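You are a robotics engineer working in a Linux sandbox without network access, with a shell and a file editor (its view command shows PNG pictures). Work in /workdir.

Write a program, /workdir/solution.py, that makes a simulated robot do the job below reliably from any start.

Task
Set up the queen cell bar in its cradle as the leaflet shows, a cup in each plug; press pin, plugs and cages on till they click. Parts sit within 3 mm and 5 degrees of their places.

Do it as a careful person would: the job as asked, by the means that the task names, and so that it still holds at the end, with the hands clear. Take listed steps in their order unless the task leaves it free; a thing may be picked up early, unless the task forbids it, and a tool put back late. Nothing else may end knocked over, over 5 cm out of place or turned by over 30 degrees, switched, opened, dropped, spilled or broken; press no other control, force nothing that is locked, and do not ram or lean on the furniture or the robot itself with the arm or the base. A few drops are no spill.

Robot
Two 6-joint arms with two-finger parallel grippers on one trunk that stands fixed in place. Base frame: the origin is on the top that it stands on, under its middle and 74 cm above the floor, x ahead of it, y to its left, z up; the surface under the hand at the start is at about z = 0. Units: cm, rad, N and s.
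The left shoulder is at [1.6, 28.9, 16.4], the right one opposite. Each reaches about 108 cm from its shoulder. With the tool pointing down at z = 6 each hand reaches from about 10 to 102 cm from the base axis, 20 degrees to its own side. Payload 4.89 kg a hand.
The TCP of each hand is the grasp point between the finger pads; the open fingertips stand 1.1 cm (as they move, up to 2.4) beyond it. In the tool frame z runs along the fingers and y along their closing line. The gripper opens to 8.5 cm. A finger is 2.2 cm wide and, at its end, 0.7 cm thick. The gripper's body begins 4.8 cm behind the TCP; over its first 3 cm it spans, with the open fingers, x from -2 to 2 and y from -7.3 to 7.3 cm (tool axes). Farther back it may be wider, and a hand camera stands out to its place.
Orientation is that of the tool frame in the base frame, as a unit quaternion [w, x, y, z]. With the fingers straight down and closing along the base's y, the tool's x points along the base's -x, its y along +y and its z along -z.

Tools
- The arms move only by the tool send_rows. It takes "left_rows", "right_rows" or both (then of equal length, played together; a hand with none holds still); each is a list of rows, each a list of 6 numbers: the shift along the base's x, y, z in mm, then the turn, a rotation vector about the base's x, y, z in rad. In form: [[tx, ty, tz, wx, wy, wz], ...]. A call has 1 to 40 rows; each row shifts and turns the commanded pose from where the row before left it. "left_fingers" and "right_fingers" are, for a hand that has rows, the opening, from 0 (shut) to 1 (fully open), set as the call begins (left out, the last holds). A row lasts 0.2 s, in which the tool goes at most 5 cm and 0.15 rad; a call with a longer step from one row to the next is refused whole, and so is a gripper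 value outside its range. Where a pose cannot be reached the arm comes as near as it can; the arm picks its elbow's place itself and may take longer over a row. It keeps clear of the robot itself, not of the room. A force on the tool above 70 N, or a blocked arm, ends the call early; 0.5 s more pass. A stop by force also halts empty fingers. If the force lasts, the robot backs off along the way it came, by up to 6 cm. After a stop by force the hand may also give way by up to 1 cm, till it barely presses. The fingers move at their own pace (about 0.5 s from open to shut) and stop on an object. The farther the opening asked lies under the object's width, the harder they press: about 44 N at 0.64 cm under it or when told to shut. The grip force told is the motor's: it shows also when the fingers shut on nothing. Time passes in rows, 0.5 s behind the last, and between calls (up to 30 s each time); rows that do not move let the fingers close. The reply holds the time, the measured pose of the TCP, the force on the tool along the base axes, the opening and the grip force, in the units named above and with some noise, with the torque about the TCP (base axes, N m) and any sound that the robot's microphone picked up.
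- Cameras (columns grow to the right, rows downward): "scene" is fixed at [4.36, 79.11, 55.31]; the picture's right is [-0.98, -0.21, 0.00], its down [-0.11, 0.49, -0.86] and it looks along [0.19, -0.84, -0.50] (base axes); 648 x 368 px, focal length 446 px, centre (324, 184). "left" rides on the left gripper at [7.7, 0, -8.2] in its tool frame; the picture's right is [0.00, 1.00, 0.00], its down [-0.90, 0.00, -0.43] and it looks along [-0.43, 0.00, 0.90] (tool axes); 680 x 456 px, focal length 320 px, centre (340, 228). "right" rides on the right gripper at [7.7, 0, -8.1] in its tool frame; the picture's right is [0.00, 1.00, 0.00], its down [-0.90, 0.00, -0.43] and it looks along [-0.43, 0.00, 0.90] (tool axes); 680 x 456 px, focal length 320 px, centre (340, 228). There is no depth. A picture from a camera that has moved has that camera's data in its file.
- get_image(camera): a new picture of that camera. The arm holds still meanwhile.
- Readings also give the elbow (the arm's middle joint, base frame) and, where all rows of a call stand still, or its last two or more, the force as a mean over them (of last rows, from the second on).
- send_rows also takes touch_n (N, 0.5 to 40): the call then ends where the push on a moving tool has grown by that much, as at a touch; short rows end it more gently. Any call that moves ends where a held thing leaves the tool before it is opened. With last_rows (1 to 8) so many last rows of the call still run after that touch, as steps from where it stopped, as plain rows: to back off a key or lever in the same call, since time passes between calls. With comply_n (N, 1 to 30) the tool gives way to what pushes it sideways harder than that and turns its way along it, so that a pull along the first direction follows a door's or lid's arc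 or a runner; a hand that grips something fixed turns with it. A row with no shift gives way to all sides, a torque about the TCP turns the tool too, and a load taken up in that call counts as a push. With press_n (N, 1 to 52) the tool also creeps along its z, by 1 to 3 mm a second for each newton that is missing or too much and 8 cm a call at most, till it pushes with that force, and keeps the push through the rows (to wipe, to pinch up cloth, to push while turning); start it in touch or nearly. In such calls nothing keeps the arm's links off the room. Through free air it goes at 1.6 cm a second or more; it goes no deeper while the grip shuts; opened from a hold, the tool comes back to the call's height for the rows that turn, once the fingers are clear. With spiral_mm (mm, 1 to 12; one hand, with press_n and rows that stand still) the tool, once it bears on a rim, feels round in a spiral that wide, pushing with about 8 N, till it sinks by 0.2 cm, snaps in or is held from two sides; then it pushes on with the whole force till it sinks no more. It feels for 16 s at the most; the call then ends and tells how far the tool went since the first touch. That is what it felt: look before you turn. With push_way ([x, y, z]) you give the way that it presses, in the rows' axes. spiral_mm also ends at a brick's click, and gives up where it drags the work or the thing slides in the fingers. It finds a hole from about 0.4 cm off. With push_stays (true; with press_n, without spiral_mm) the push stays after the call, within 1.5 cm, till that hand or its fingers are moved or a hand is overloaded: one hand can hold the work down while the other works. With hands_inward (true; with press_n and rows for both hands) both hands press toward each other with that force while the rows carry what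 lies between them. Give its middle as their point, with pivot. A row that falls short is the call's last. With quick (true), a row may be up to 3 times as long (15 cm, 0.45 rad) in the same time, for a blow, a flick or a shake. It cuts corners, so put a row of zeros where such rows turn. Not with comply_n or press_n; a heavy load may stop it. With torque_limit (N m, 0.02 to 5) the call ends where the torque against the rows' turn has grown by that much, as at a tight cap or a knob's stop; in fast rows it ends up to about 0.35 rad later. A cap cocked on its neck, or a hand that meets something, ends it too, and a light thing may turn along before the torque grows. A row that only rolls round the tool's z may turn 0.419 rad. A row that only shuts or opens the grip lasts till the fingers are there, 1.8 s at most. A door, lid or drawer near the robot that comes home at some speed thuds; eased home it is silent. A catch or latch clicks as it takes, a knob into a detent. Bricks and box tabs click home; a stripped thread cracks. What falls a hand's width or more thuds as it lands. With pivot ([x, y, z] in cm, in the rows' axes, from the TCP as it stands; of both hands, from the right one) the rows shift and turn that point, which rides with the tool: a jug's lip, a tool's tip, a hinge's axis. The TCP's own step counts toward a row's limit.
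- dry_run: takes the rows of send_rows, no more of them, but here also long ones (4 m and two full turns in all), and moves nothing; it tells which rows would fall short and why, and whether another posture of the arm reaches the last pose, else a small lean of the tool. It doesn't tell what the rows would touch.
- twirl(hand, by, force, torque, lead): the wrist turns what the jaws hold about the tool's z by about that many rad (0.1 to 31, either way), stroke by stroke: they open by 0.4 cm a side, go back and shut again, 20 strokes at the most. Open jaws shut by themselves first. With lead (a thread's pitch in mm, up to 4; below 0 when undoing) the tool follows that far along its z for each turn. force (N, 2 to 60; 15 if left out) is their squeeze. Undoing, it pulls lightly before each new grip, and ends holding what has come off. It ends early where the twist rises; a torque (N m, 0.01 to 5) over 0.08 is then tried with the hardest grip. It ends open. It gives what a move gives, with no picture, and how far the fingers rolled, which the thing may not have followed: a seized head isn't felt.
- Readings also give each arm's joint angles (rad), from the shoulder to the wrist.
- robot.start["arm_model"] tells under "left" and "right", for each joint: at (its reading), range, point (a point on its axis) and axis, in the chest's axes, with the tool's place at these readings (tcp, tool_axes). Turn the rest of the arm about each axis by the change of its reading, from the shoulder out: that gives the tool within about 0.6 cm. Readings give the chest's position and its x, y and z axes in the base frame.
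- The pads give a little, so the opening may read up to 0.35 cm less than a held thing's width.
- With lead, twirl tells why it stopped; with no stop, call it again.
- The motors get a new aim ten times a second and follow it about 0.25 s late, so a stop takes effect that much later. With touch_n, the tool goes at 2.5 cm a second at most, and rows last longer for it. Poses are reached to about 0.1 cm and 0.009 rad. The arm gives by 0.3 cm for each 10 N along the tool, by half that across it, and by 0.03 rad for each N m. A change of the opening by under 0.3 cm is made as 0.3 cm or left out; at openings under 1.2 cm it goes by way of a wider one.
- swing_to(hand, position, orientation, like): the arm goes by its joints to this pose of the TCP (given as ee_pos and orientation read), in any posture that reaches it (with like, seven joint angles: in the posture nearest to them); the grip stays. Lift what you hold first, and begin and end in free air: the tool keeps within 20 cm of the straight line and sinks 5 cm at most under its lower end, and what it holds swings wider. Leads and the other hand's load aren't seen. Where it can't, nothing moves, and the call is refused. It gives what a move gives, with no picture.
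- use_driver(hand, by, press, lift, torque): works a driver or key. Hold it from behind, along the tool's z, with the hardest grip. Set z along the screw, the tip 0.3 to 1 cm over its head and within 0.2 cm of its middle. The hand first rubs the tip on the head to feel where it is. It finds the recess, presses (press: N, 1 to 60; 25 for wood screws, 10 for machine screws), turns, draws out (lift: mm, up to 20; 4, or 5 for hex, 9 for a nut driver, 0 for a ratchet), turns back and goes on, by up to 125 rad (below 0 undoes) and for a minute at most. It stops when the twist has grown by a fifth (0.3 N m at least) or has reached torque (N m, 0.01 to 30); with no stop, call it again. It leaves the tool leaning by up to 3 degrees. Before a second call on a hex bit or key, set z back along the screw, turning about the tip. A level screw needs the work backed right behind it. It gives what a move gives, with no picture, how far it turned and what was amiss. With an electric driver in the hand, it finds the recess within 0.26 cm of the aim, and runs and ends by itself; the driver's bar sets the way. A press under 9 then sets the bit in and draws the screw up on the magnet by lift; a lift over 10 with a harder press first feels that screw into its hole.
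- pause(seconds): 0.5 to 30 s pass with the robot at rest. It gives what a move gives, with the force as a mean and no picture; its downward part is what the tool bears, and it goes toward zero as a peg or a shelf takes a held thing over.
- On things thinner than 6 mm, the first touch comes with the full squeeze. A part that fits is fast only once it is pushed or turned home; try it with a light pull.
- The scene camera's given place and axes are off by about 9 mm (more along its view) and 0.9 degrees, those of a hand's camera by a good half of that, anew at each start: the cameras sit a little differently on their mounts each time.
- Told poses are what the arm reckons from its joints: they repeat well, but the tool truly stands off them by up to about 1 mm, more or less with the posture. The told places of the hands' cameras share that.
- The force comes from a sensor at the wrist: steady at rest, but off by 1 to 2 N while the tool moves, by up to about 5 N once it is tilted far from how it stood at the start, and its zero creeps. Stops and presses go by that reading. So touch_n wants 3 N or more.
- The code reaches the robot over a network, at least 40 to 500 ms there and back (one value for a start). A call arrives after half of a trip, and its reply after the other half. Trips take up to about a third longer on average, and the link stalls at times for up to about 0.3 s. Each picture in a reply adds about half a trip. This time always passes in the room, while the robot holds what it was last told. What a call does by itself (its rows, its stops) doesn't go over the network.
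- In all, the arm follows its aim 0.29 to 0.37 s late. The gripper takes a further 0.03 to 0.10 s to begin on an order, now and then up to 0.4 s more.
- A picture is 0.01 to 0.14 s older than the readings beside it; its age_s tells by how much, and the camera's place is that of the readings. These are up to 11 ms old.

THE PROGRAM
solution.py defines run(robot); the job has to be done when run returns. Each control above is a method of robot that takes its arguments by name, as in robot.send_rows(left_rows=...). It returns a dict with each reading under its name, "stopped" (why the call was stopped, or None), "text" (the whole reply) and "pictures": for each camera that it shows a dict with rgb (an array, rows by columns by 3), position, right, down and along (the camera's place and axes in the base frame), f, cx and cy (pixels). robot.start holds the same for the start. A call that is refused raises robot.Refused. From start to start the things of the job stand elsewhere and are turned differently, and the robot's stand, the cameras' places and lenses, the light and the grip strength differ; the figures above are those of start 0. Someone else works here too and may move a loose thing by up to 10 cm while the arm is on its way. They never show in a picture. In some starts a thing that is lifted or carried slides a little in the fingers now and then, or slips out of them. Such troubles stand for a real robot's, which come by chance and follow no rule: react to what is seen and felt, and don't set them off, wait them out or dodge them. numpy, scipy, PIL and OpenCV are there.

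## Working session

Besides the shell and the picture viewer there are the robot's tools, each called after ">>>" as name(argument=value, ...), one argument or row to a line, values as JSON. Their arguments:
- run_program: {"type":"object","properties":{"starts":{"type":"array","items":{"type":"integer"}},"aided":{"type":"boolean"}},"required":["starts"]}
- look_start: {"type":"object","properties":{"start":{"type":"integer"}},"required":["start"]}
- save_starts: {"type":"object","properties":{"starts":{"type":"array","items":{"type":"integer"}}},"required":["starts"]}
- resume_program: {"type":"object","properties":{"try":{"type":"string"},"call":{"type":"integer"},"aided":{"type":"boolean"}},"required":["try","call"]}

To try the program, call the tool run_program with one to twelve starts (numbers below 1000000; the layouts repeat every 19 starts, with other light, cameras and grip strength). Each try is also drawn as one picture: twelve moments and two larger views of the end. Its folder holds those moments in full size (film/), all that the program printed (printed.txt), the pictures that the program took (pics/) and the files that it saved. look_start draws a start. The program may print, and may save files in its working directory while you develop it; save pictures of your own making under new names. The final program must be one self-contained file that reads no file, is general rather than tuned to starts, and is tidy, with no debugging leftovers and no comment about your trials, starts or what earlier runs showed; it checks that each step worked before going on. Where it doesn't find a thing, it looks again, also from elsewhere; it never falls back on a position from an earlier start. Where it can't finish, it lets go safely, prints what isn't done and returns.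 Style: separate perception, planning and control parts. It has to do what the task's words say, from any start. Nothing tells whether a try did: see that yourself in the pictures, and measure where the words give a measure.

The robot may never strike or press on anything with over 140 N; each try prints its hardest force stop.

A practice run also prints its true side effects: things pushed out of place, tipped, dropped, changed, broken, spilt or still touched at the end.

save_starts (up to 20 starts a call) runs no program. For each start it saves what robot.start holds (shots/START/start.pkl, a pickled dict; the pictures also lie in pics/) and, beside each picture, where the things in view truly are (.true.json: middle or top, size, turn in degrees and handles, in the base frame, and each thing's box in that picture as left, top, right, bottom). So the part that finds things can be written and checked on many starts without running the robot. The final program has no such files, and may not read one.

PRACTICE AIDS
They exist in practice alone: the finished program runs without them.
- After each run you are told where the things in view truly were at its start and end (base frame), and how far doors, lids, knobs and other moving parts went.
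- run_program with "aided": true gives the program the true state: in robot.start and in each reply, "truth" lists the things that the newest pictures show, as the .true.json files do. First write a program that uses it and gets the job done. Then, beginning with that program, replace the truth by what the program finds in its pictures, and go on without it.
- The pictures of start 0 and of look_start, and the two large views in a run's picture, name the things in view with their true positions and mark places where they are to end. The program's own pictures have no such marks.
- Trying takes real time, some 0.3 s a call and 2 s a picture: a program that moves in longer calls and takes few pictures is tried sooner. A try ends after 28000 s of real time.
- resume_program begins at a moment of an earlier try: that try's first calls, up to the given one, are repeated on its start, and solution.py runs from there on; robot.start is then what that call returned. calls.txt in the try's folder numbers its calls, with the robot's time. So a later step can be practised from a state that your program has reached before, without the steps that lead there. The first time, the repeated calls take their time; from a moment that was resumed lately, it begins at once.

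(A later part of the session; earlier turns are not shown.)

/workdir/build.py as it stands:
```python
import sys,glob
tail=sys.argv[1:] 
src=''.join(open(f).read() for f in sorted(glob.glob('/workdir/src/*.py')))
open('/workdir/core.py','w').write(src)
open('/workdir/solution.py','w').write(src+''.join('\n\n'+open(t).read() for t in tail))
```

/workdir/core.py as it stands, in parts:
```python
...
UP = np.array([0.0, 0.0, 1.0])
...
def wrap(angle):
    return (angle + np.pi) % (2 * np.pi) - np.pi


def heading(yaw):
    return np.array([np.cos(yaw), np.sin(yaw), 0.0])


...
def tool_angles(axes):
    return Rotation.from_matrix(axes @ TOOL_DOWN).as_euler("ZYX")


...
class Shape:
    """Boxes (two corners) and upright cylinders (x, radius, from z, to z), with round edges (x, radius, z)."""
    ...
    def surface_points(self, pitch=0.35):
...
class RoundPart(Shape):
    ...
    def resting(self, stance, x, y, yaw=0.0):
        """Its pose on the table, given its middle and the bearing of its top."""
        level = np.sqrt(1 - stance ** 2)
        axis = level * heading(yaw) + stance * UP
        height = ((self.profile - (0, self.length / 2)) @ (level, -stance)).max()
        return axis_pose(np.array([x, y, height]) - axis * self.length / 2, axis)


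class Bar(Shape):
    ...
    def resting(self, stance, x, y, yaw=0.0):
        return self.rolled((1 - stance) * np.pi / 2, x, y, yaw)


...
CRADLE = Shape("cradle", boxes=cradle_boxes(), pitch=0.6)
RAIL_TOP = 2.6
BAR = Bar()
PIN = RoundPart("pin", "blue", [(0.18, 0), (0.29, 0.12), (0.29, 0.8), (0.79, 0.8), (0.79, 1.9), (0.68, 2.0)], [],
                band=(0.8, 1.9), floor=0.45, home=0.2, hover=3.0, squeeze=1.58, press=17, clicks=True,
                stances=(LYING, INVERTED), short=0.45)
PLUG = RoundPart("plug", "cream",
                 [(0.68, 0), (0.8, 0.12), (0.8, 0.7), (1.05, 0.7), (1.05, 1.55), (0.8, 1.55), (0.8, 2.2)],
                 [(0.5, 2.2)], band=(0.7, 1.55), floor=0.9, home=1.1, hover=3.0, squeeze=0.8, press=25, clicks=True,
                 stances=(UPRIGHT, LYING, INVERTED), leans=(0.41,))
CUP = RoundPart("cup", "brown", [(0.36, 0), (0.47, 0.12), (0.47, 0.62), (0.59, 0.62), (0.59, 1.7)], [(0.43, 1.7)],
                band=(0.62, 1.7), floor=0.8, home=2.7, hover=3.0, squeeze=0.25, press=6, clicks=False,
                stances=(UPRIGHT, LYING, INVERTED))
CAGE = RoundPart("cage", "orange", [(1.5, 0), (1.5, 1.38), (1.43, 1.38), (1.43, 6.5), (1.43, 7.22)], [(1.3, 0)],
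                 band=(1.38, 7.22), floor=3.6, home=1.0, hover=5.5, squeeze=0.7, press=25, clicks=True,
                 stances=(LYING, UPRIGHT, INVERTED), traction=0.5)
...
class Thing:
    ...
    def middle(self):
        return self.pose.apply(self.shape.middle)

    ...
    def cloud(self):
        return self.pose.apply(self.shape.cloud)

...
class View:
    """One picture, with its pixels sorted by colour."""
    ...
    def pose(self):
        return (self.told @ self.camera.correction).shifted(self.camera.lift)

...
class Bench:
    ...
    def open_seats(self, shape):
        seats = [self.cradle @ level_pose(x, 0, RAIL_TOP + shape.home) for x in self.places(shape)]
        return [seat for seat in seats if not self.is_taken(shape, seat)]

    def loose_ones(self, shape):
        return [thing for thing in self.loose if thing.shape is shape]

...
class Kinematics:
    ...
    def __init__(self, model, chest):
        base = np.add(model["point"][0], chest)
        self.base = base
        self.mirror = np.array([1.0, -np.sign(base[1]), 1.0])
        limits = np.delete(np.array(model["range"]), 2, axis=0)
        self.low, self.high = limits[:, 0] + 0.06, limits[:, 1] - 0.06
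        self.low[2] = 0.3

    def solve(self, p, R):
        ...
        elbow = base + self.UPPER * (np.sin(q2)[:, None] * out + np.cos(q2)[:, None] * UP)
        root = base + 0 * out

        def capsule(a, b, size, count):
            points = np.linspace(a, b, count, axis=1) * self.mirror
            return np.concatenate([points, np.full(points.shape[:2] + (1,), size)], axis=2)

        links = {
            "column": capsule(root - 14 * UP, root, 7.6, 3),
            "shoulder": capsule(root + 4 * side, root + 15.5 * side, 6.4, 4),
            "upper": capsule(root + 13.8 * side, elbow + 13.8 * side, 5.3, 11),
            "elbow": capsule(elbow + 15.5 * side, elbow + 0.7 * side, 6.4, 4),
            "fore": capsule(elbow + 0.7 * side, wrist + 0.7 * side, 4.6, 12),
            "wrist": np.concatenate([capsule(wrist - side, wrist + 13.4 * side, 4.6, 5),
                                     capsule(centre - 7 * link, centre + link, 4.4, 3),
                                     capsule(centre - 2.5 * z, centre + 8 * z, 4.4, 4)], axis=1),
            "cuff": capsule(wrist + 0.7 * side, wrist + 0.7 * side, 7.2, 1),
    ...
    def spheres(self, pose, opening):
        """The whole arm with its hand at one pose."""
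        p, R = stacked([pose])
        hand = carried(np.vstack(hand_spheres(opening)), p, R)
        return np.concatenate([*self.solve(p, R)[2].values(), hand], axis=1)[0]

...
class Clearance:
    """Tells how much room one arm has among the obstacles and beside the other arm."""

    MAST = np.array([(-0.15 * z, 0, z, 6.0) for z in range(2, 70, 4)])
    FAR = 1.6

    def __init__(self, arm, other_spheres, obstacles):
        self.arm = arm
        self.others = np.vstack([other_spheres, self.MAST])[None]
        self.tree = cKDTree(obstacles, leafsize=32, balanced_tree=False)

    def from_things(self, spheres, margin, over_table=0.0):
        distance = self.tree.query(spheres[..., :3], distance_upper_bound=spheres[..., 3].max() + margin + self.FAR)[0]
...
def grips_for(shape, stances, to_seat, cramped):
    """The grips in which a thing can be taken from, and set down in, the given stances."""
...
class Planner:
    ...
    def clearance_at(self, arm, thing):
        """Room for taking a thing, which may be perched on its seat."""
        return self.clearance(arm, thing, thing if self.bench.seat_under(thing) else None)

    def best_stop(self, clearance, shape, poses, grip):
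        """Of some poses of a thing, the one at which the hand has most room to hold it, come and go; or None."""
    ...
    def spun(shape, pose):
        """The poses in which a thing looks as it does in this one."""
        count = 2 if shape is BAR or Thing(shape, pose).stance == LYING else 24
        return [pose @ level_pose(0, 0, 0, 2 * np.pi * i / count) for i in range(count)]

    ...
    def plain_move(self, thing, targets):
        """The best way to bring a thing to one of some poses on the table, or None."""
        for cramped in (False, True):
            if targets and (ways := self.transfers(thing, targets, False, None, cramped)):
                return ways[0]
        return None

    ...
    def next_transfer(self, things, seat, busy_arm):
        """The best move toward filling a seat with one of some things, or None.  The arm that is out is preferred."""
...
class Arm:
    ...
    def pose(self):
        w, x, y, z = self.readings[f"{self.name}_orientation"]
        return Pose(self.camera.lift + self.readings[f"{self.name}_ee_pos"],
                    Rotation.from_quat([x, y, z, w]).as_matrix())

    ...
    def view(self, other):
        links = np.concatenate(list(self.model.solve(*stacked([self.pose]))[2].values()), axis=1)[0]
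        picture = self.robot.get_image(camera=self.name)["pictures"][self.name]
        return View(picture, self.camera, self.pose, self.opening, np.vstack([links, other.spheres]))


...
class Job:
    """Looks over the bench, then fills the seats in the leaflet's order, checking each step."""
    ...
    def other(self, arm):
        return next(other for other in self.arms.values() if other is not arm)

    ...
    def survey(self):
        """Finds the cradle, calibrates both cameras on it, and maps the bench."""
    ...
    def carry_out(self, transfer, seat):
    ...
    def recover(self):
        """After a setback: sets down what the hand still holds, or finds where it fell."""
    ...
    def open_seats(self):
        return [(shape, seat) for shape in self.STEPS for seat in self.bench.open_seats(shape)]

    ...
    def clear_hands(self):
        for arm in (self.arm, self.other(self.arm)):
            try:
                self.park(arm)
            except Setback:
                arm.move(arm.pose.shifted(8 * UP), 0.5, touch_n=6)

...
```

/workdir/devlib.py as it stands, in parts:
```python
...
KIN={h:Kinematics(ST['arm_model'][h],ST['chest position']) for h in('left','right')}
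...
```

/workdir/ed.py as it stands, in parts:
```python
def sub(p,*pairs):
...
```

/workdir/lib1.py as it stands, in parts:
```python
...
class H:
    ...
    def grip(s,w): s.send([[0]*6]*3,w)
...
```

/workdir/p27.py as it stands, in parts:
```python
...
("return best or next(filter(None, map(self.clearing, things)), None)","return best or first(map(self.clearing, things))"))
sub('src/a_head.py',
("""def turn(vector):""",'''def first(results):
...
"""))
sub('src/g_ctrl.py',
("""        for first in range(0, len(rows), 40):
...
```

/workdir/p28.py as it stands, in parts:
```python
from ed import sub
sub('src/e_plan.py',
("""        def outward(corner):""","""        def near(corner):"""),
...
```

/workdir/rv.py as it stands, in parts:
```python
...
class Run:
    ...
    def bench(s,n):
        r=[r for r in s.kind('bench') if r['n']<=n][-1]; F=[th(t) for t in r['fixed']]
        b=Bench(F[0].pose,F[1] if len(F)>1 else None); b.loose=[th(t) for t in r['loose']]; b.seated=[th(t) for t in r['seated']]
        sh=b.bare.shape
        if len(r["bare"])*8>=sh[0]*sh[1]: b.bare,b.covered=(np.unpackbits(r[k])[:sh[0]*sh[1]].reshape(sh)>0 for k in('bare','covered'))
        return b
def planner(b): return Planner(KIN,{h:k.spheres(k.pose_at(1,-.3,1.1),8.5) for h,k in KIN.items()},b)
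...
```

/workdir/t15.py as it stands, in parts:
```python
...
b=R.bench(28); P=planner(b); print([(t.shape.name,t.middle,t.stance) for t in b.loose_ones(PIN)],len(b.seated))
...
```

```bash
cd /workdir && cat > t41.py <<'E'
# where beside the mast and the arm bases can a part be taken at all?
from rv import *
R=Run('032_start500002'); b=R.bench(70); b.loose=[]; P=planner(b)
def can(t):
    b.loose=[t]
    for arm in KIN:
        c=P.clearance_at(arm,t)
        for cr in (False,True):
            for g in grips_for(t.shape,(t.stance,t.stance),False,cr):
                if P.best_stop(c,t.shape,P.spun(t.shape,t.pose),g): return '#' if not cr else '+'
    return '.'
which=sys.argv[1]
C,r0,B=((0,0),4.6,range(-90,1,30)) if which=='mast' else ((6,-42),7.5,range(-120,121,40))
for shape,st,yaws,rad in ((CAGE,0,(90,45,0,-45),None),(PLUG,1,(0,),1.05),(PIN,0,(90,0),1)):
    for yw in yaws:
        out=[]
        for gap in (0.1,1.5,3):
            s=''
            for be in B:
                u=heading(np.radians(be)); d=20
                while True:
                    t=Thing(shape,shape.resting(st,C[0]+d*u[0],C[1]+d*u[1],np.radians(be+yw)))
                    if np.linalg.norm(t.cloud[:,:2]-C,axis=1).min()<r0+gap: break
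                    d-=.1
                s+=can(t)
            out.append(s)
        print(shape.name,yw,*out,flush=True)
E
(time python t41.py mast) > v/a.txt 2>&1 & (time python t41.py base) > v/b.txt 2>&1; wait; paste v/a.txt v/b.txt
```

```text
cage 90 .... .... .+++	cage 90 ....... ....... +++++++
cage 45 .... .... ####	cage 45 ....... ###++## ####++#
cage 0 .... .... ....	cage 0 ....... ....... #######
cage -45 .... .... +###	cage -45 ....... .#####+ +#####+
plug 0 .... .... .+##	plug 0 ....... +++++++ #######
pin 90 .... .... ....	pin 90 ....... ....... +++++++
pin 0 .... .... .+##	pin 0 ....... +++++++ #######
	
real	1m41.320s	real	1m49.547s
user	1m37.784s	user	1m45.656s
sys	0m1.134s	sys	0m1.016s
```

```bash
cd /workdir && cp -r src src_032 && cat > p31.py <<'E'
from ed import sub
sub('src/a_head.py',('''RAIL_TOP = 2.6
''','''RAIL_TOP = 2.6
MAST_FOOT = Shape("mast's foot", boxes=[((-13, -2.8, 8.8), (7.6, 2.8, 10.8))],
                  cylinders=[(0, 4.9, 0, 5), (0, 3.8, 5, 9)])
ARM_FOOT = Shape("arm's foot", cylinders=[(0, 7.7, 0, 3)])
'''))
sub('src/d_kin.py',('''        self.base = base
''','''        self.base = base
        self.foot = np.array([*base[:2], 2.4, 7.6])  # as a sphere
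'''),('capsule(root - 14 * UP, root, 7.6, 3)','capsule(root - 7 * UP, root, 7.6, 2)'),
('The whole arm with its hand at one pose.','The arm above its foot, with its hand, at one pose.'))
sub('src/e_plan.py',('''    MAST = np.array([(-0.15 * z, 0, z, 6.0) for z in range(2, 70, 4)])
''','''    MAST = np.array([(-0.15 * z, 0, z, min(z / 4, 6.0)) for z in range(12, 70, 3)])
'''),('''        self.tree = cKDTree(obstacles, leafsize=32, balanced_tree=False)
''','''        feet = [MAST_FOOT.cloud] + [ARM_FOOT.cloud + arm.base * (1, side, 0) for side in (1, -1)]
        self.tree = cKDTree(np.vstack([obstacles, *feet]), leafsize=32, balanced_tree=False)
'''))
sub('src/g_ctrl.py',('''        return View(picture, self.camera, self.pose, self.opening, np.vstack([links, other.spheres]))''',
'''        spheres = np.vstack([links, other.spheres, self.model.foot, other.model.foot])
        return View(picture, self.camera, self.pose, self.opening, spheres)'''))
E
python p31.py && python build.py rec.py && python -c "
from core import *
print(len(MAST_FOOT.cloud),len(ARM_FOOT.cloud))"; (time python t41.py mast) > v/a.txt 2>&1 & (time python t41.py base) > v/b.txt 2>&1; wait; paste v/a.txt v/b.txt
```

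```text
7250 4528
cage 90 .+++ .+++ .+++	cage 90 ....... ...++.. +++++++
cage 45 #### #### ####	cage 45 ###+#+# ###+++# ####++#
cage 0 .### +### ####	cage 0 ....... ####### #######
cage -45 #### #### +###	cage -45 .###### +#####+ +#####+
plug 0 .### #### ####	plug 0 ++++.++ ####++# #######
pin 90 .... .+++ .+++	pin 90 ....... ....... +++++++
pin 0 .### .### .###	pin 0 ++++.++ ####+## #######
	
real	0m44.319s	real	1m49.557s
user	0m42.494s	user	1m47.081s
sys	0m1.007s	sys	0m1.027s
```

```bash
cd /workdir && cat > p32.py <<'E'
from ed import sub
sub('src/a_head.py',('''MAST_FOOT = Shape("mast's foot", boxes=[((-13, -2.8, 8.8), (7.6, 2.8, 10.8))],
                  cylinders=[(0, 4.9, 0, 5), (0, 3.8, 5, 9)])
ARM_FOOT = Shape("arm's foot", cylinders=[(0, 7.7, 0, 3)])
''','''MAST_FOOT = Shape("mast's foot", boxes=[((-13, -2.8, 8.8), (7.6, 2.8, 10.8))],
                  cylinders=[(0, 5.0, 0, 5), (0, 3.8, 5, 9)]).surface_points(0.5)
ARM_FOOT = Shape("arm's foot", cylinders=[(0, 7.8, 0, 3), (0, 7.2, 3, 11)]).surface_points(0.5)
'''))
sub('src/d_kin.py',('''np.array([*base[:2], 2.4, 7.6])  # as a sphere''','''np.array([(*base[:2], z, 7.6) for z in (2.4, 9.4)])  # as spheres'''),
('capsule(root - 7 * UP, root, 7.6, 2)','capsule(root, root, 7.6, 1)'))
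sub('src/e_plan.py',('''        feet = [MAST_FOOT.cloud] + [ARM_FOOT.cloud + arm.base * (1, side, 0) for side in (1, -1)]
        self.tree = cKDTree(np.vstack([obstacles, *feet]),''','''        feet = [ARM_FOOT + arm.base * (1, side, 0) for side in (1, -1)]
        self.tree = cKDTree(np.vstack([obstacles, MAST_FOOT, *feet]),'''))
E
python p32.py && python build.py rec.py && python -c "
from core import *
print(len(MAST_FOOT),len(ARM_FOOT))"; (time python t41.py mast) > v/a.txt 2>&1 & (time python t41.py base) > v/b.txt 2>&1; wait; paste v/a.txt v/b.txt; cat > t42.py <<'E'
from rv import *
for d,n in (('032_start500002',70),('029_start62',56)):
    R=Run(d); b=R.bench(n); P=planner(b); t=time.process_time()
    L=[x for x in b.loose_ones(CAGE) if x.middle[0]<9]
    w=P.next_transfer(L,b.open_seats(CAGE)[0],'right')
    print(d,[x.middle for x in L],round(time.process_time()-t),w and (w.arm,w.to_seat,w.merit,w.pick.merit,w.grip.width,np.degrees(tool_angles((w.pick.pose@w.grip.tool).R)).round()))
E
python t42.py
```

```text
3824 5296
cage 90 .+++ .+++ .+++	cage 90 ....... +..++++ +++++++
cage 45 #### #### ####	cage 45 ###+### ###+++# ####++#
cage 0 .### +### ####	cage 0 #####+# ####### #######
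cage -45 #### #### +###	cage -45 .###### +#####+ +#####+
plug 0 .+## #### ####	plug 0 #+#+++# ##+#### #######
pin 90 .... .+++ .+++	pin 90 ....... +++++++ +++++++
pin 0 .### .### .###	pin 0 ####+## ####### #######
	
real	0m41.727s	real	1m26.855s
user	0m40.500s	user	1m24.675s
sys	0m0.854s	sys	0m0.773s
032_start500002 [array([ 7.551, -2.775,  1.5  ])] 20 ('left', False, np.float64(2.5116432210510746), np.float64(1.6122298496201868), 7.22, array([-47.,  46.,   0.]))
029_start62 [array([ 8.424, -6.746,  1.5  ])] 8 ('right', False, np.float64(3.684982073211981), np.float64(1.4931557257106387), 2.86, array([-96.,  15.,  -0.]))
```

```bash
cd /workdir && cat > exp_tight.py <<'E'
# practice only: puts parts beside the mast and the arm feet, then does the job afresh
_whole=run
def run(robot):
    job=Job(robot); job.survey(); rng=np.random.default_rng(int(abs(robot.start['pictures']['scene']['position'][0])*1000))
    kinds=list(rng.permutation([0,0,1,2,3])); done=[]
    for C,r0,span in (((0,0),4.7,(-80,5)),((0,0),4.7,(30,80)),((6,-42),7.5,(-110,110)),((6,42),7.5,(-110,110))):
        shape=(CAGE,PIN,PLUG,CUP)[kinds.pop()]
        for attempt in range(5):
            be=np.radians(rng.uniform(*span)); yw=rng.uniform(0,6.3); gap=rng.uniform(.3,1.8); d=20
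            while True:
                t=Thing(shape,shape.resting(shape.stances[0],*(np.array(C)+d*heading(be)[:2]),yw))
                if np.linalg.norm(t.cloud[:,:2]-C,axis=1).min()<r0+gap: break
                d-=.1
            if t.cloud[:,0].min()<-2 or any(np.linalg.norm(o.middle-t.middle)<7 for o in job.bench.loose): continue
            L=[o for o in job.bench.loose_ones(shape) if o.middle[0]>16]
            w=L and job.planner.plain_move(min(L,key=lambda o:np.linalg.norm(o.middle-t.middle)),[t.pose])
            if not w: continue
            try: job.carry_out(w,None); print('PUT',shape.name,t.middle.round(1),'gap',round(gap,1),'yaw-bearing',round(np.degrees(wrap(yw-be))))
            except Setback as e: print('PUT failed',shape.name,t.middle.round(1),e); job.recover()
            break
    job.clear_hands()
    init=Job.__init__
    def again(j,r): init(j,r); j.arm.readings.update(job.arm.readings)
    Job.__init__=again; _whole(robot)
E
python build.py exp_tight.py rec.py
```

```text
(no output)
```

>>> run_program(
  starts=[0,1,2,4,6,9,11,13],
  aided=true,
)

```text
start 0: the program ran to its end; ended at 1519 s after 768 calls; force stops 0; side effects: none; picture: runs/035_start0/film.png
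truly, at the start (base frame, cm): cell bar middle [21.9, -23.5, 0.9], turned 77.0 degrees; cell cup middle [48.3, 0.6, 0.9], turned -151.0 degrees; cell cup middle [47.1, 9.3, 0.9], turned 25.0 degrees; cell cup middle [20.2, 26.3, 0.9], turned -109.0 degrees; cell cup middle [29.5, 31.5, 0.9], turned 136.0 degrees; cup plug middle [17.1, 4.7, 1.1], turned 133.0 degrees; queen cage middle [51.1, -25.8, 1.5], turned -92.0 degrees; cup plug middle [29.3, 35.8, 1.1], turned -63.0 degrees; queen cage middle [32.6, -23.8, 1.5], turned -165.0 degrees; cup plug middle [15.9, 31.4, 1.1], turned 176.0 degrees; queen cage middle [58.0, -29.9, 1.5], turned -69.0 degrees; cup plug middle [43.4, 16.0, 1.1], turned -178.0 degrees; queen cage middle [27.4, -46.1, 1.5], turned -34.0 degrees; year pin middle [41.7, -35.8, 0.8], turned -63.0 degrees; leaflet middle [65.7, -0.8, 13.3], turned -85.0 degrees
truly, at the end (base frame, cm): cell bar middle [37.5, 0.0, 3.5], turned 90.0 degrees; cell cup middle [37.5, -9.4, 6.2], turned -166.0 degrees; cell cup middle [37.5, -3.5, 6.2], turned 11.0 degrees; cell cup middle [37.5, 9.5, 6.2], turned -79.0 degrees; cell cup middle [37.5, 3.5, 6.2], turned 91.0 degrees; cup plug middle [37.5, -9.5, 4.8], turned 133.0 degrees; queen cage middle [37.5, -3.5, 7.2], turned 46.0 degrees; cup plug middle [37.5, -3.5, 4.8], turned -138.0 degrees; queen cage middle [37.5, 9.5, 7.2], turned 34.0 degrees; cup plug middle [37.5, 3.5, 4.8], turned 161.0 degrees; queen cage middle [37.5, -9.5, 7.2], turned 31.0 degrees; cup plug middle [37.5, 9.5, 4.8], turned -168.0 degrees; queen cage middle [37.5, 3.5, 7.2], turned 0.0 degrees; year pin middle [37.5, 0.0, 3.8], turned -54.0 degrees
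PUT cup [ 1.7 -5.7  0.8] gap 0.7 yaw-bearing -86
PUT cage [2.  8.  1.5] gap 0.6 yaw-bearing 129
PUT cage [ 13.4 -50.2   1.5] gap 0.4 yaw-bearing -50
PUT failed pin [ 4.1 51.4  0.8] the left arm has no free way
While seating a plug: the fingers shut to 1.31 cm on what should be 2.10 cm wide.
While seating a cup: the fingers met something on their way in.
While seating a cup: lifting it was cut short.
While seating a cage: it lies otherwise than planned for.
The cell bar is set up.

start 1: the program ran to its end; ended at 1170 s after 526 calls; force stops 0; side effects: none; picture: runs/035_start1/film.png
truly, at the start (base frame, cm): cell bar middle [12.4, -19.2, 0.9], turned -163.0 degrees; cell cup middle [23.7, -0.8, 0.9], turned -51.0 degrees; cell cup middle [35.3, 13.5, 0.9], turned -173.0 degrees; cell cup middle [30.1, -22.3, 0.9], turned 59.0 degrees; cell cup middle [34.5, 21.2, 0.9], turned 53.0 degrees; cup plug middle [47.2, 19.4, 1.1], turned -22.0 degrees; queen cage middle [46.9, -44.6, 1.5], turned 159.0 degrees; cup plug middle [31.7, -13.8, 1.1], turned 36.0 degrees; queen cage middle [19.0, -30.2, 1.5], turned 70.0 degrees; cup plug middle [47.3, -2.1, 1.1], turned -142.0 degrees; queen cage middle [48.9, -57.2, 1.5], turned -11.0 degrees; cup plug middle [46.8, -28.5, 1.1], turned -84.0 degrees; queen cage middle [33.6, -38.4, 1.5], turned -19.0 degrees; year pin middle [20.4, -44.1, 0.8], turned -69.0 degrees; leaflet middle [66.0, -15.2, 13.3], turned -86.0 degrees
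truly, at the end (base frame, cm): cell bar middle [37.5, -20.0, 3.5], turned 90.0 degrees; cell cup middle [4.2, 4.6, 0.6], turned 41.0 degrees; cell cup middle [37.5, -23.4, 6.2], turned 158.0 degrees; cell cup middle [37.5, -29.5, 6.2], turned 44.0 degrees; cell cup middle [37.5, -16.4, 6.2], turned 8.0 degrees; cup plug middle [37.5, -16.5, 4.8], turned 8.0 degrees; queen cage middle [46.9, -44.6, 1.5], turned 159.0 degrees; cup plug middle [37.5, -10.5, 4.8], turned 36.0 degrees; queen cage middle [24.0, -0.1, 1.4], turned 46.0 degrees; cup plug middle [37.5, -23.5, 4.8], turned -96.0 degrees; queen cage middle [48.9, -57.2, 1.5], turned -11.0 degrees; cup plug middle [37.5, -29.5, 4.8], turned -83.0 degrees; queen cage middle [33.6, -38.4, 1.5], turned -19.0 degrees; year pin middle [37.5, -20.0, 3.8], turned 79.0 degrees
PUT failed cage [ 4.2 -6.4  1.5] it lies otherwise than planned for
PUT cup [4.8 2.8 0.8] gap 0.4 yaw-bearing -152
PUT failed cage [  5.5 -29.9   1.5] it is not where it was seen
While seating a pin: lifting it was cut short.
While seating a cup: no hand has room to take it.
While seating a cup: it lies otherwise than planned for.
While seating a cup: no hand has room to take it.
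While seating a cup: it lies otherwise than planned for.
While seating a cup: no hand has room to take it.
While seating a cup: no hand has room to take it.
While seating a cup: it lies otherwise than planned for.
While seating a cup: no hand has room to take it.
While seating a cup: no hand has room to take it.
While seating a cup: no hand has room to take it.
While seating a cup: it lies otherwise than planned for.
While seating a cup: no hand has room to take it.
While seating a cup: it lies otherwise than planned for.
While seating a cup: no hand has room to take it.
While seating a cup: no hand has room to take it.
While seating a cup: it lies otherwise than planned for.
Stopped: a cup could not be seated.  Not seated: 1 x cup, 4 x cage.

start 2: the program ran to its end; ended at 1112 s after 652 calls; force stops 0; side effects: none; picture: runs/035_start2/film.png
truly, at the start (base frame, cm): cell bar middle [29.5, -9.6, 0.9], turned -96.0 degrees; cell cup middle [50.7, 26.0, 0.9], turned 65.0 degrees; cup plug middle [26.0, 16.7, 1.1], turned 78.0 degrees; queen cage middle [23.8, -30.8, 1.5], turned 42.0 degrees; cup plug middle [25.6, 21.7, 1.1], turned -88.0 degrees; queen cage middle [18.8, -12.6, 1.5], turned 46.0 degrees; cup plug middle [20.6, -2.3, 1.1], turned 69.0 degrees; queen cage middle [22.8, -45.7, 1.5], turned -70.0 degrees; cup plug middle [45.3, 29.2, 1.1], turned -167.0 degrees; queen cage middle [43.0, -4.2, 1.5], turned 94.0 degrees; year pin middle [37.3, -39.1, 0.8], turned -56.0 degrees; leaflet middle [65.4, -2.3, 13.3], turned -91.0 degrees
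truly, at the end (base frame, cm): cell bar middle [37.5, -5.0, 3.5], turned -90.0 degrees; cell cup middle [37.5, -8.5, 6.2], turned -62.0 degrees; cell cup middle [37.5, 4.5, 6.2], turned 174.0 degrees; cell cup middle [37.5, -1.5, 6.2], turned -40.0 degrees; cell cup middle [37.5, -14.5, 6.2], turned 18.0 degrees; cup plug middle [37.5, -1.5, 4.8], turned 32.0 degrees; queen cage middle [37.5, -8.5, 7.2], turned 150.0 degrees; cup plug middle [37.5, -8.5, 4.8], turned -148.0 degrees; queen cage middle [37.5, -14.5, 7.2], turned -179.0 degrees; cup plug middle [37.5, 4.5, 4.8], turned 173.0 degrees; queen cage middle [37.5, -1.5, 7.2], turned -1.0 degrees; cup plug middle [37.5, -14.5, 4.8], turned 133.0 degrees; queen cage middle [37.5, 4.5, 7.2], turned 14.0 degrees; year pin middle [37.5, -5.0, 3.8], turned -88.0 degrees
PUT plug [ 6.9 -2.3  1.1] gap 1.6 yaw-bearing -148
PUT failed cup [3.2 5.2 0.8] the right arm has no free way
PUT failed cage [ 11.7 -31.4   1.5] the right arm fell short (no stop was told)
While seating a cage: it is not where it was seen.
The cell bar is set up.

start 4: the program ran to its end; ended at 1136 s after 726 calls; force stops 0; side effects: none; picture: runs/035_start4/film.png
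truly, at the start (base frame, cm): cell bar middle [22.6, -12.1, 0.9], turned 62.0 degrees; cell cup middle [55.7, 19.1, 0.9], turned 100.0 degrees; cup plug middle [24.7, 5.6, 1.1], turned -41.0 degrees; queen cage middle [44.3, -16.1, 1.5], turned 60.0 degrees; cup plug middle [30.2, 9.2, 1.1], turned 129.0 degrees; queen cage middle [31.1, -44.3, 1.5], turned 159.0 degrees; cup plug middle [38.0, 25.7, 1.1], turned 116.0 degrees; queen cage middle [43.1, -28.8, 1.5], turned 12.0 degrees; cup plug middle [23.4, 15.5, 1.1], turned -111.0 degrees; queen cage middle [45.5, -38.7, 1.5], turned 172.0 degrees; year pin middle [24.9, -32.8, 0.8], turned -72.0 degrees; leaflet middle [63.9, -19.5, 13.3], turned -96.0 degrees; top bar middle [49.9, 50.5, 0.9], turned -90.0 degrees; top bar middle [44.6, 50.5, 0.9], turned -90.0 degrees; top bar middle [39.3, 50.5, 0.9], turned -90.0 degrees; bottom bar middle [34.0, 51.0, 0.5], turned -90.0 degrees
truly, at the end (base frame, cm): cell bar middle [37.5, -10.0, 3.5], turned 90.0 degrees; queen cage middle [37.5, -19.5, 7.2], turned 19.0 degrees; queen cage middle [37.5, -6.5, 7.2], turned 42.0 degrees; cup plug middle [37.5, -0.5, 4.8], turned 72.0 degrees; queen cage middle [37.5, -0.5, 7.2], turned 30.0 degrees; queen cage middle [37.5, -13.5, 7.2], turned 63.0 degrees; year pin middle [37.5, -10.0, 3.8], turned 87.0 degrees
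PUT cage [ 6.3 -6.4  1.5] gap 0.4 yaw-bearing 25
PUT cup [5.2 4.2 0.8] gap 1.5 yaw-bearing 9
PUT failed plug [ 10.2 -33.9   1.1] the right arm has no free way
PUT failed cage [17.8 40.4  1.5] the right arm has no free way
The cell bar is set up.

start 6: the program ran to its end; ended at 1249 s after 714 calls; force stops 0; side effects: none; picture: runs/035_start6/film.png
truly, at the start (base frame, cm): cell bar middle [20.1, 0.2, 0.9], turned -98.0 degrees; cell cup middle [49.0, -3.6, 0.9], turned -100.0 degrees; cell cup middle [33.9, 45.2, 0.9], turned 152.0 degrees; cell cup middle [26.1, 20.4, 0.9], turned -174.0 degrees; cell cup middle [32.8, 40.6, 0.9], turned -162.0 degrees; cup plug middle [49.1, 24.9, 1.1], turned -51.0 degrees; queen cage middle [28.6, -11.0, 1.5], turned -110.0 degrees; cup plug middle [44.6, 26.0, 1.1], turned 12.0 degrees; queen cage middle [38.5, -23.5, 1.5], turned 51.0 degrees; cup plug middle [37.4, 22.5, 1.1], turned 95.0 degrees; queen cage middle [25.9, -43.5, 1.5], turned 161.0 degrees; cup plug middle [47.1, 12.3, 1.1], turned -55.0 degrees; queen cage middle [49.6, -20.2, 1.5], turned -94.0 degrees; year pin middle [42.6, -14.9, 0.8], turned -18.0 degrees; leaflet middle [64.7, 6.6, 13.3], turned -95.0 degrees
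truly, at the end (base frame, cm): cell bar middle [37.5, 0.0, 3.5], turned -90.0 degrees; cell cup middle [37.6, -3.5, 6.2], turned -99.0 degrees; cell cup middle [37.6, 3.5, 6.2], turned 92.0 degrees; cell cup middle [37.5, -9.5, 6.2], turned 156.0 degrees; cell cup middle [37.5, 9.5, 6.2], turned 139.0 degrees; cup plug middle [37.5, -3.5, 4.8], turned -4.0 degrees; queen cage middle [37.5, 9.5, 7.2], turned 18.0 degrees; cup plug middle [37.5, 3.5, 4.8], turned 71.0 degrees; queen cage middle [37.5, -9.5, 7.2], turned 56.0 degrees; cup plug middle [37.5, 9.5, 4.8], turned -9.0 degrees; queen cage middle [37.5, 3.5, 7.2], turned 35.0 degrees; cup plug middle [37.5, -9.5, 4.8], turned -100.0 degrees; queen cage middle [37.5, -3.5, 7.2], turned 45.0 degrees; year pin middle [37.5, 0.0, 3.8], turned 76.0 degrees
PUT cage [ 5.3 -5.7  1.5] gap 1.7 yaw-bearing -87
PUT plug [4.1 4.7 1.1] gap 0.5 yaw-bearing -118
PUT failed cage [ 8.1 53.9  1.5] the left arm has no free way
While seating a pin: it is not seen in its seat.
While seating a plug: lifting it was cut short.
The cell bar is set up.

start 9: the program ran to its end; ended at 1444 s after 786 calls; force stops 0; side effects: none; picture: runs/035_start9/film.png
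truly, at the start (base frame, cm): cell bar middle [13.9, -3.5, 0.9], turned -111.0 degrees; cell cup middle [46.0, 27.0, 0.9], turned -30.0 degrees; cell cup middle [50.5, -6.4, 0.9], turned 101.0 degrees; cup plug middle [27.1, 41.5, 1.1], turned 136.0 degrees; queen cage middle [50.3, -24.1, 1.5], turned 2.0 degrees; cup plug middle [53.0, 28.3, 1.1], turned -177.0 degrees; queen cage middle [20.1, -30.0, 1.5], turned 158.0 degrees; cup plug middle [35.8, 35.3, 1.1], turned 175.0 degrees; queen cage middle [46.0, 12.6, 1.5], turned 38.0 degrees; cup plug middle [32.1, 20.9, 1.1], turned -127.0 degrees; queen cage middle [41.5, -20.9, 1.5], turned -80.0 degrees; year pin middle [42.6, -13.8, 0.8], turned -151.0 degrees; leaflet middle [66.8, 8.9, 13.3], turned -90.0 degrees
truly, at the end (base frame, cm): cell bar middle [37.5, 0.0, 3.5], turned -90.0 degrees; queen cage middle [37.5, -9.5, 7.2], turned -165.0 degrees; queen cage middle [37.5, 9.5, 7.2], turned 161.0 degrees; queen cage middle [37.5, 3.5, 7.2], turned 64.0 degrees; queen cage middle [37.5, -3.5, 7.2], turned 31.0 degrees; year pin middle [37.5, 0.0, 3.8], turned -88.0 degrees
PUT plug [6.4 0.  1.1] gap 0.7 yaw-bearing 157
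PUT failed cup [2.4 6.1 0.8] the right arm has no free way
PUT cage [ 14.3 -34.8   1.5] gap 1.3 yaw-bearing 68
PUT failed cage [15.2 49.7  1.5] the left arm fell short (no stop was told)
While seating a cage: the fingers met something on their way in.
While seating a cage: the right arm has no free way.
While seating a cage: the fingers met something on their way in.
While seating a cage: the right arm has no free way.
While seating a cage: it lies otherwise than planned for.
While seating a cage: it lies otherwise than planned for.
The cell bar is set up.

start 11: the program ran to its end; ended at 1152 s after 664 calls; force stops 0; side effects: none; picture: runs/035_start11/film.png
truly, at the start (base frame, cm): cell bar middle [51.9, 5.7, 0.9], turned 92.0 degrees; cell cup middle [21.0, 40.4, 0.9], turned 146.0 degrees; cell cup middle [52.5, 24.3, 0.9], turned 20.0 degrees; cell cup middle [44.9, 31.9, 0.9], turned -9.0 degrees; cell cup middle [34.7, 42.2, 0.9], turned 141.0 degrees; cup plug middle [20.8, 29.0, 1.1], turned 68.0 degrees; queen cage middle [41.1, -23.1, 1.5], turned 11.0 degrees; cup plug middle [9.7, 25.5, 1.1], turned 142.0 degrees; queen cage middle [52.9, -34.9, 1.5], turned 20.0 degrees; cup plug middle [44.0, -5.4, 1.1], turned -31.0 degrees; queen cage middle [29.5, -4.2, 1.5], turned -112.0 degrees; cup plug middle [32.6, 13.5, 1.1], turned -96.0 degrees; queen cage middle [49.1, -26.5, 1.5], turned -106.0 degrees; year pin middle [42.6, -36.4, 0.8], turned -19.0 degrees; leaflet middle [66.8, 0.2, 13.3], turned -93.0 degrees
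truly, at the end (base frame, cm): cell bar middle [37.5, 0.0, 3.5], turned 90.0 degrees; cell cup middle [37.5, 9.5, 6.2], turned 38.0 degrees; cell cup middle [37.5, -9.5, 6.2], turned 4.0 degrees; cell cup middle [37.5, -3.5, 6.2], turned -9.0 degrees; cell cup middle [37.6, 3.5, 6.2], turned -129.0 degrees; cup plug middle [37.5, 9.5, 4.8], turned 143.0 degrees; queen cage middle [37.5, 3.5, 7.2], turned 77.0 degrees; cup plug middle [37.5, 3.5, 4.8], turned 143.0 degrees; queen cage middle [37.5, -3.5, 7.2], turned 32.0 degrees; cup plug middle [37.5, -9.5, 4.8], turned -31.0 degrees; queen cage middle [37.5, 9.5, 7.2], turned 20.0 degrees; cup plug middle [37.5, -3.5, 4.8], turned -52.0 degrees; queen cage middle [37.5, -9.5, 7.2], turned 29.0 degrees; year pin middle [37.5, 0.0, 3.8], turned 75.0 degrees
PUT cage [ 7.5 -5.6  1.5] gap 1.5 yaw-bearing -50
PUT cup [4.1 4.9 0.8] gap 1.2 yaw-bearing -26
PUT failed cage [ 14.9 -33.5   1.5] it lies otherwise than planned for
PUT failed pin [14.8 38.5  0.8] the right arm has no free way
The cell bar is set up.

start 13: the program ran to its end; ended at 1093 s after 488 calls; force stops 0; side effects: none; picture: runs/035_start13/film.png
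truly, at the start (base frame, cm): cell bar middle [12.6, -24.2, 0.9], turned -148.0 degrees; cup plug middle [24.5, 19.7, 1.1], turned 65.0 degrees; queen cage middle [42.6, -49.2, 1.5], turned -167.0 degrees; cup plug middle [62.9, 18.4, 1.1], turned 103.0 degrees; queen cage middle [35.6, -35.2, 1.5], turned 161.0 degrees; cup plug middle [46.8, 19.5, 1.1], turned 45.0 degrees; queen cage middle [39.6, -41.0, 1.5], turned -177.0 degrees; cup plug middle [18.4, 0.5, 1.1], turned 151.0 degrees; queen cage middle [53.6, -54.0, 1.5], turned -3.0 degrees; year pin middle [44.7, -21.7, 0.8], turned -85.0 degrees; leaflet middle [58.6, -15.8, 13.3], turned -88.0 degrees
truly, at the end (base frame, cm): cell bar middle [37.5, -10.0, 3.5], turned -90.0 degrees; cell cup middle [12.1, -4.5, 0.9], turned 71.0 degrees; cell cup middle [23.9, -2.5, 0.9], turned -74.0 degrees; cell cup middle [24.0, 8.1, 0.9], turned -22.0 degrees; cup plug middle [15.9, 12.0, 1.1], turned 50.0 degrees; queen cage middle [42.6, -49.2, 1.5], turned -167.0 degrees; cup plug middle [62.9, 18.4, 1.1], turned 103.0 degrees; queen cage middle [5.1, -5.5, 1.5], turned -34.0 degrees; cup plug middle [46.8, 19.5, 1.1], turned 45.0 degrees; queen cage middle [39.6, -41.0, 1.5], turned -177.0 degrees; cup plug middle [18.4, 0.5, 1.1], turned 151.0 degrees; queen cage middle [53.6, -54.0, 1.5], turned -3.0 degrees; year pin middle [13.5, -35.6, 0.8], turned -75.0 degrees
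PUT cage [ 5.  -5.5  1.5] gap 1.2 yaw-bearing 100
PUT failed cup [2.6 5.9 0.8] the right arm has no free way
PUT pin [ 15.2 -37.7   0.8] gap 1.8 yaw-bearing -27
PUT failed plug [15.9 40.2  1.1] the left arm has no free way
While seating a pin: lifting it was cut short.
While seating a pin: the fingers met something on their way in.
While seating a pin: the left arm has no free way.
While seating a pin: the fingers met something on their way in.
While seating a pin: the left arm has no free way.
While seating a pin: lifting it was cut short.
While seating a pin: the left arm has no free way.
While seating a pin: lifting it was cut short.
While seating a pin: lifting it was cut short.
While seating a pin: the fingers met something on their way in.
While seating a pin: the left arm has no free way.
While seating a pin: the fingers met something on their way in.
While seating a pin: the left arm has no free way.
While seating a pin: the fingers met something on their way in.
While seating a pin: the left arm has no free way.
While seating a pin: the fingers met something on their way in.
Stopped: a pin could not be seated.  Not seated: 1 x pin, 4 x plug, 4 x cup, 4 x cage.
```

```bash
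cd /workdir && python build.py rec.py; cat runs/035*/log.txt | grep "DRY" | sed -E 's/.*\(row [0-9]+: //; s/short by.*//' | sort | uniq -c; sed -n '/^PLAN.* pin/,$p' runs/035_start13/log.txt | grep -v "locate_" | cut -c1-215 | awk '/DRY/{n++; if(n%8!=1) next} {print}' | head -40; echo; grep -A9 -m1 "PLAN.* cup .*loose 1" runs/035_start1/log.txt | cut -c1-200;  grep -B4 -m2 "otherwise" runs/035_start1/log.txt | tail -5 | cut -c1-200
```

```text
    147 the arm would meet the robot's body; 
PLAN t=490.2 pin seat [ 37.51 -10.04   2.8 ] loose 1/13 18.2s left RELOC at [ 13.47 -35.5    0.79] st 0 m=1.04 g=-1.24 w=1.58 pick [16. 60.] 0.94 o=2.9 place [-90.  60.] 1.34 o=2.9
    send 511.4 left {'left_fingers': 0.3388235294117647} -> [34.16, -7.61, 18.4] F [0.5, 0.2, -0.7] w 2.88 0.0 {} 
    send 520.8 left {'touch_n': 6} -> [15.79, -34.73, 2.75] F [0.9, -3.8, -2.3] w 2.88 0.1 {} 
    send 527.5 left {'touch_n': 5} -> [14.92, -35.07, 2.27] F [1.3, -3.6, -2.6] w 2.88 0.1 {} 
    send 529.0 left {'touch_n': 5} -> [15.1, -35.0, 2.27] F [0.9, -3.3, -2.9] w 2.88 0.1 {} 
    send 531.0 left {'left_fingers': 0.0} -> [15.1, -35.01, 2.29] F [0.9, -3.4, -1.9] w 1.55 25.7 {} 
SETBACK 532.3 #56 lifting it was cut short
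    DRY refused left hand would fall short: row 1, 2, 3, 4 (row 1: the arm would meet the robot's body; short by 5.6 cm and 0.0 rad; another posture of the arm reaches the last pose)
SETBACK 532.3 #56 the left arm has no free way
    send 538.0 left {'touch_n': 4} -> [15.11, -35.02, 2.29] F [0.8, -3.6, -1.2] w 1.55 25.8 {} stopped in row 3 (left hand): the force on the tool changed by as much as was asked; the commanded pose now li
    send 539.9 left {'left_fingers': 0.3} -> [15.11, -35.02, 2.28] F [0.7, -3.6, -2.3] w 2.56 0.1 {} 
FALLEN pin [ 13.5  -35.53   1.17] #56
    send 549.9 left {'left_fingers': 1.0} -> [16.26, -30.83, 14.31] F [0.8, -1.2, -1.7] w 8.53 0.1 {} 
  search_round pin [ 13.5  -35.53   1.17] 1 5 -> True #57 ['[ 13.44 -35.39   0.79] st 0 err [ 0.04  0.01 -0.01] true [13.4, -35.4, 0.8] yaw -75.0 tilt 90']
PLAN t=549.9 pin seat [ 37.51 -10.04   2.8 ] loose 1/13 19.6s left RELOC at [ 13.44 -35.39   0.79] st 0 m=1.11 g=-1.28 w=1.58 pick [14. 60.] 0.71 o=2.9 place [45. 60.] 1.69 o=2.9
    send 572.7 left {'left_fingers': 0.3388235294117647} -> [16.26, -30.83, 14.31] F [0.7, -1.0, -1.6] w 2.92 0.1 {} 
    send 580.9 left {'touch_n': 6} -> [16.15, -34.71, 3.47] F [0.9, -3.5, -2.8] w 2.92 0.1 {'left hand out of reach, approached as far as the arm can': "row 6 (row 6: the arm would meet the robot's body; short by 0.
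SETBACK 580.9 #58 the fingers met something on their way in
PLAN t=582.8 pin seat [ 37.51 -10.04   2.8 ] loose 1/13 20.4s left RELOC at [ 13.45 -35.4    0.79] st 0 m=0.58 g=-0.74 w=1.58 pick [-165.  -45.] -0.05 o=2.9 place [-90. -45.] 1.37 o=2.9
    DRY refused left hand would fall short: row 25, 26 (row 25: the arm would meet the robot's body; short by 1.4 cm and 0.087 rad; no clear posture reaches the last pose from here)
SETBACK 582.8 #59 the left arm has no free way
PLAN t=582.8 pin seat [ 37.51 -10.04   2.8 ] loose 1/13 19.6s left RELOC at [ 13.45 -35.4    0.79] st 0 m=-0.54 g=-1.28 w=1.58 pick [15. 60.] -0.94 o=2.9 place [45. 60.] 1.69 o=2.9
    send 633.4 left {'touch_n': 6} -> [16.13, -34.68, 3.55] F [1.0, -3.3, -2.2] w 2.92 0.1 {'left hand out of reach, approached as far as the arm can': "row 5 (row 5: the arm would meet the robot's body; short by 0.
SETBACK 633.4 #60 the fingers met something on their way in
PLAN t=635.3 pin seat [ 37.51 -10.04   2.8 ] loose 1/13 19.0s left RELOC at [ 13.44 -35.41   0.79] st 0 m=-0.96 g=-1.19 w=1.58 pick [-165.  -45.] -1.50 o=2.9 place [-90. -45.] 1.73 o=2.9
    DRY refused left hand would fall short: row 18, 19 (row 18: the arm would meet the robot's body; short by 0.8 cm and 0.122 rad; no clear posture reaches the last pose from here)
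SETBACK 635.3 #61 the left arm has no free way
PLAN t=635.3 pin seat [ 37.51 -10.04   2.8 ] loose 1/13 19.4s left RELOC at [ 13.44 -35.41   0.79] st 0 m=-2.05 g=-1.24 w=1.58 pick [15. 60.] -2.05 o=2.9 place [45. 60.] 1.24 o=2.9
    send 684.8 left {'touch_n': 6} -> [15.8, -34.78, 2.77] F [1.2, -3.7, -2.0] w 2.92 0.1 {} 
    send 691.6 left {'touch_n': 5} -> [14.88, -34.94, 2.19] F [1.0, -3.6, -2.2] w 2.92 0.0 {} 
    send 693.1 left {'touch_n': 5} -> [15.01, -34.98, 2.28] F [0.9, -3.7, -2.0] w 2.92 0.1 {} 
    send 695.0 left {'left_fingers': 0.0} -> [15.0, -34.98, 2.27] F [0.8, -3.7, -2.3] w 1.58 25.7 {} 
SETBACK 696.4 #62 lifting it was cut short
    DRY refused left hand would fall short: row 2, 3, 4, 5, 6, 7 (row 2: the arm would meet the robot's body; short by 5.8 cm and 0.244 rad; another posture of the arm reaches the last pose)
SETBACK 696.4 #62 the left arm has no free way
    send 702.2 left {'touch_n': 4} -> [14.98, -35.0, 2.18] F [0.6, -3.4, -1.1] w 1.58 26.3 {} stopped in row 4 (left hand): the force on the tool changed by as much as was asked; the commanded pose now li
    send 704.2 left {'left_fingers': 0.3035294117647059} -> [14.98, -35.0, 2.18] F [0.8, -3.5, -2.4] w 2.56 0.0 {} 
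FALLEN pin [ 13.41 -35.38   1.27] #62
    send 714.3 left {'left_fingers': 1.0} -> [16.09, -30.64, 14.33] F [0.7, -1.2, -1.4] w 8.53 0.1 {} 
  search_round pin [ 13.41 -35.38   1.27] 1 5 -> True #63 ['[ 13.45 -35.38   0.79] st 0 err [ 0.05  0.02 -0.01] true [13.4, -35.4, 0.8] yaw -75.0 tilt 90']

PLAN t=782.4 cup seat [ 37.51 -10.44   5.3 ] loose 1/5 26.4s None
    send 814.0 right {'right_fingers': 1.0} -> [9.02, 7.36, 14.39] F [-0.7, 0.8, 1.4] w 8.53 0.1 {} 
  search_round cup [4.22 4.67 0.59] 1 5 -> True #74 ['[4.17 4.73 0.59] st 0 err [-0.03  0.13 -0.01] true [4.2, 4.6, 0.6] yaw 41.0 tilt 90']
SETBACK 814.0 #74 no hand has room to take it
  turning cup [4.17 4.73 0.59] [-0.66  0.75  0.  ] 5s right m=-0.87 to [29.15  8.    0.59] [1. 0. 0.]
PLAN t=814.0 cup seat [ 37.51 -10.44   5.3 ] loose 1/5 9.0s right RELOC at [4.17 4.73 0.59] st 0 m=-0.87 g=-1.05 w=1.7 pick [41. 46.] -1.50 o=2.3 place [-90.  46.] 1.68 o=3.0
    send 825.0 right {'right_fingers': 0.27058823529411763} -> [9.02, 7.36, 14.39] F [-0.8, 0.9, 1.4] w 2.28 0.1 {} 
  locate_resting #75 cup off [ 0.  0. -0.  0.  0.  0.] sup 0.61 ev 0.90 st 0 0.1s err [-0.04  0.13 -0.01] true [4.2, 4.6, 0.6] yaw 41.0 tilt 90 
  locate_resting #75 cup off [-0.09  0.08 -0.   -0.   -0.   -0.17] sup 0.38 ev -0.24 st 0 0.1s err [-0.12  0.21 -0.01] true [4.2, 4.6, 0.6] yaw 41.0 tilt 90 
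SETBACK 826.9 #75 it lies otherwise than planned for
PLAN t=814.0 cup seat [ 37.51 -10.44   5.3 ] loose 1/5 9.0s right RELOC at [4.17 4.73 0.59] st 0 m=-0.87 g=-1.05 w=1.7 pick [41. 46.] -1.50 o=2.3 place [-90.  46.] 1.68 o=3.0
    send 825.0 right {'right_fingers': 0.27058823529411763} -> [9.02, 7.36, 14.39] F [-0.8, 0.9, 1.4] w 2.28 0.1 {} 
  locate_resting #75 cup off [ 0.  0. -0.  0.  0.  0.] sup 0.61 ev 0.90 st 0 0.1s err [-0.04  0.13 -0.01] true [4.2, 4.6, 0.6] yaw 41.0 tilt 90 
  locate_resting #75 cup off [-0.09  0.08 -0.   -0.   -0.   -0.17] sup 0.38 ev -0.24 st 0 0.1s err [-0.12  0.21 -0.01] true [4.2, 4.6, 0.6] yaw 41.0 tilt 90 
SETBACK 826.9 #75 it lies otherwise than planned for
```

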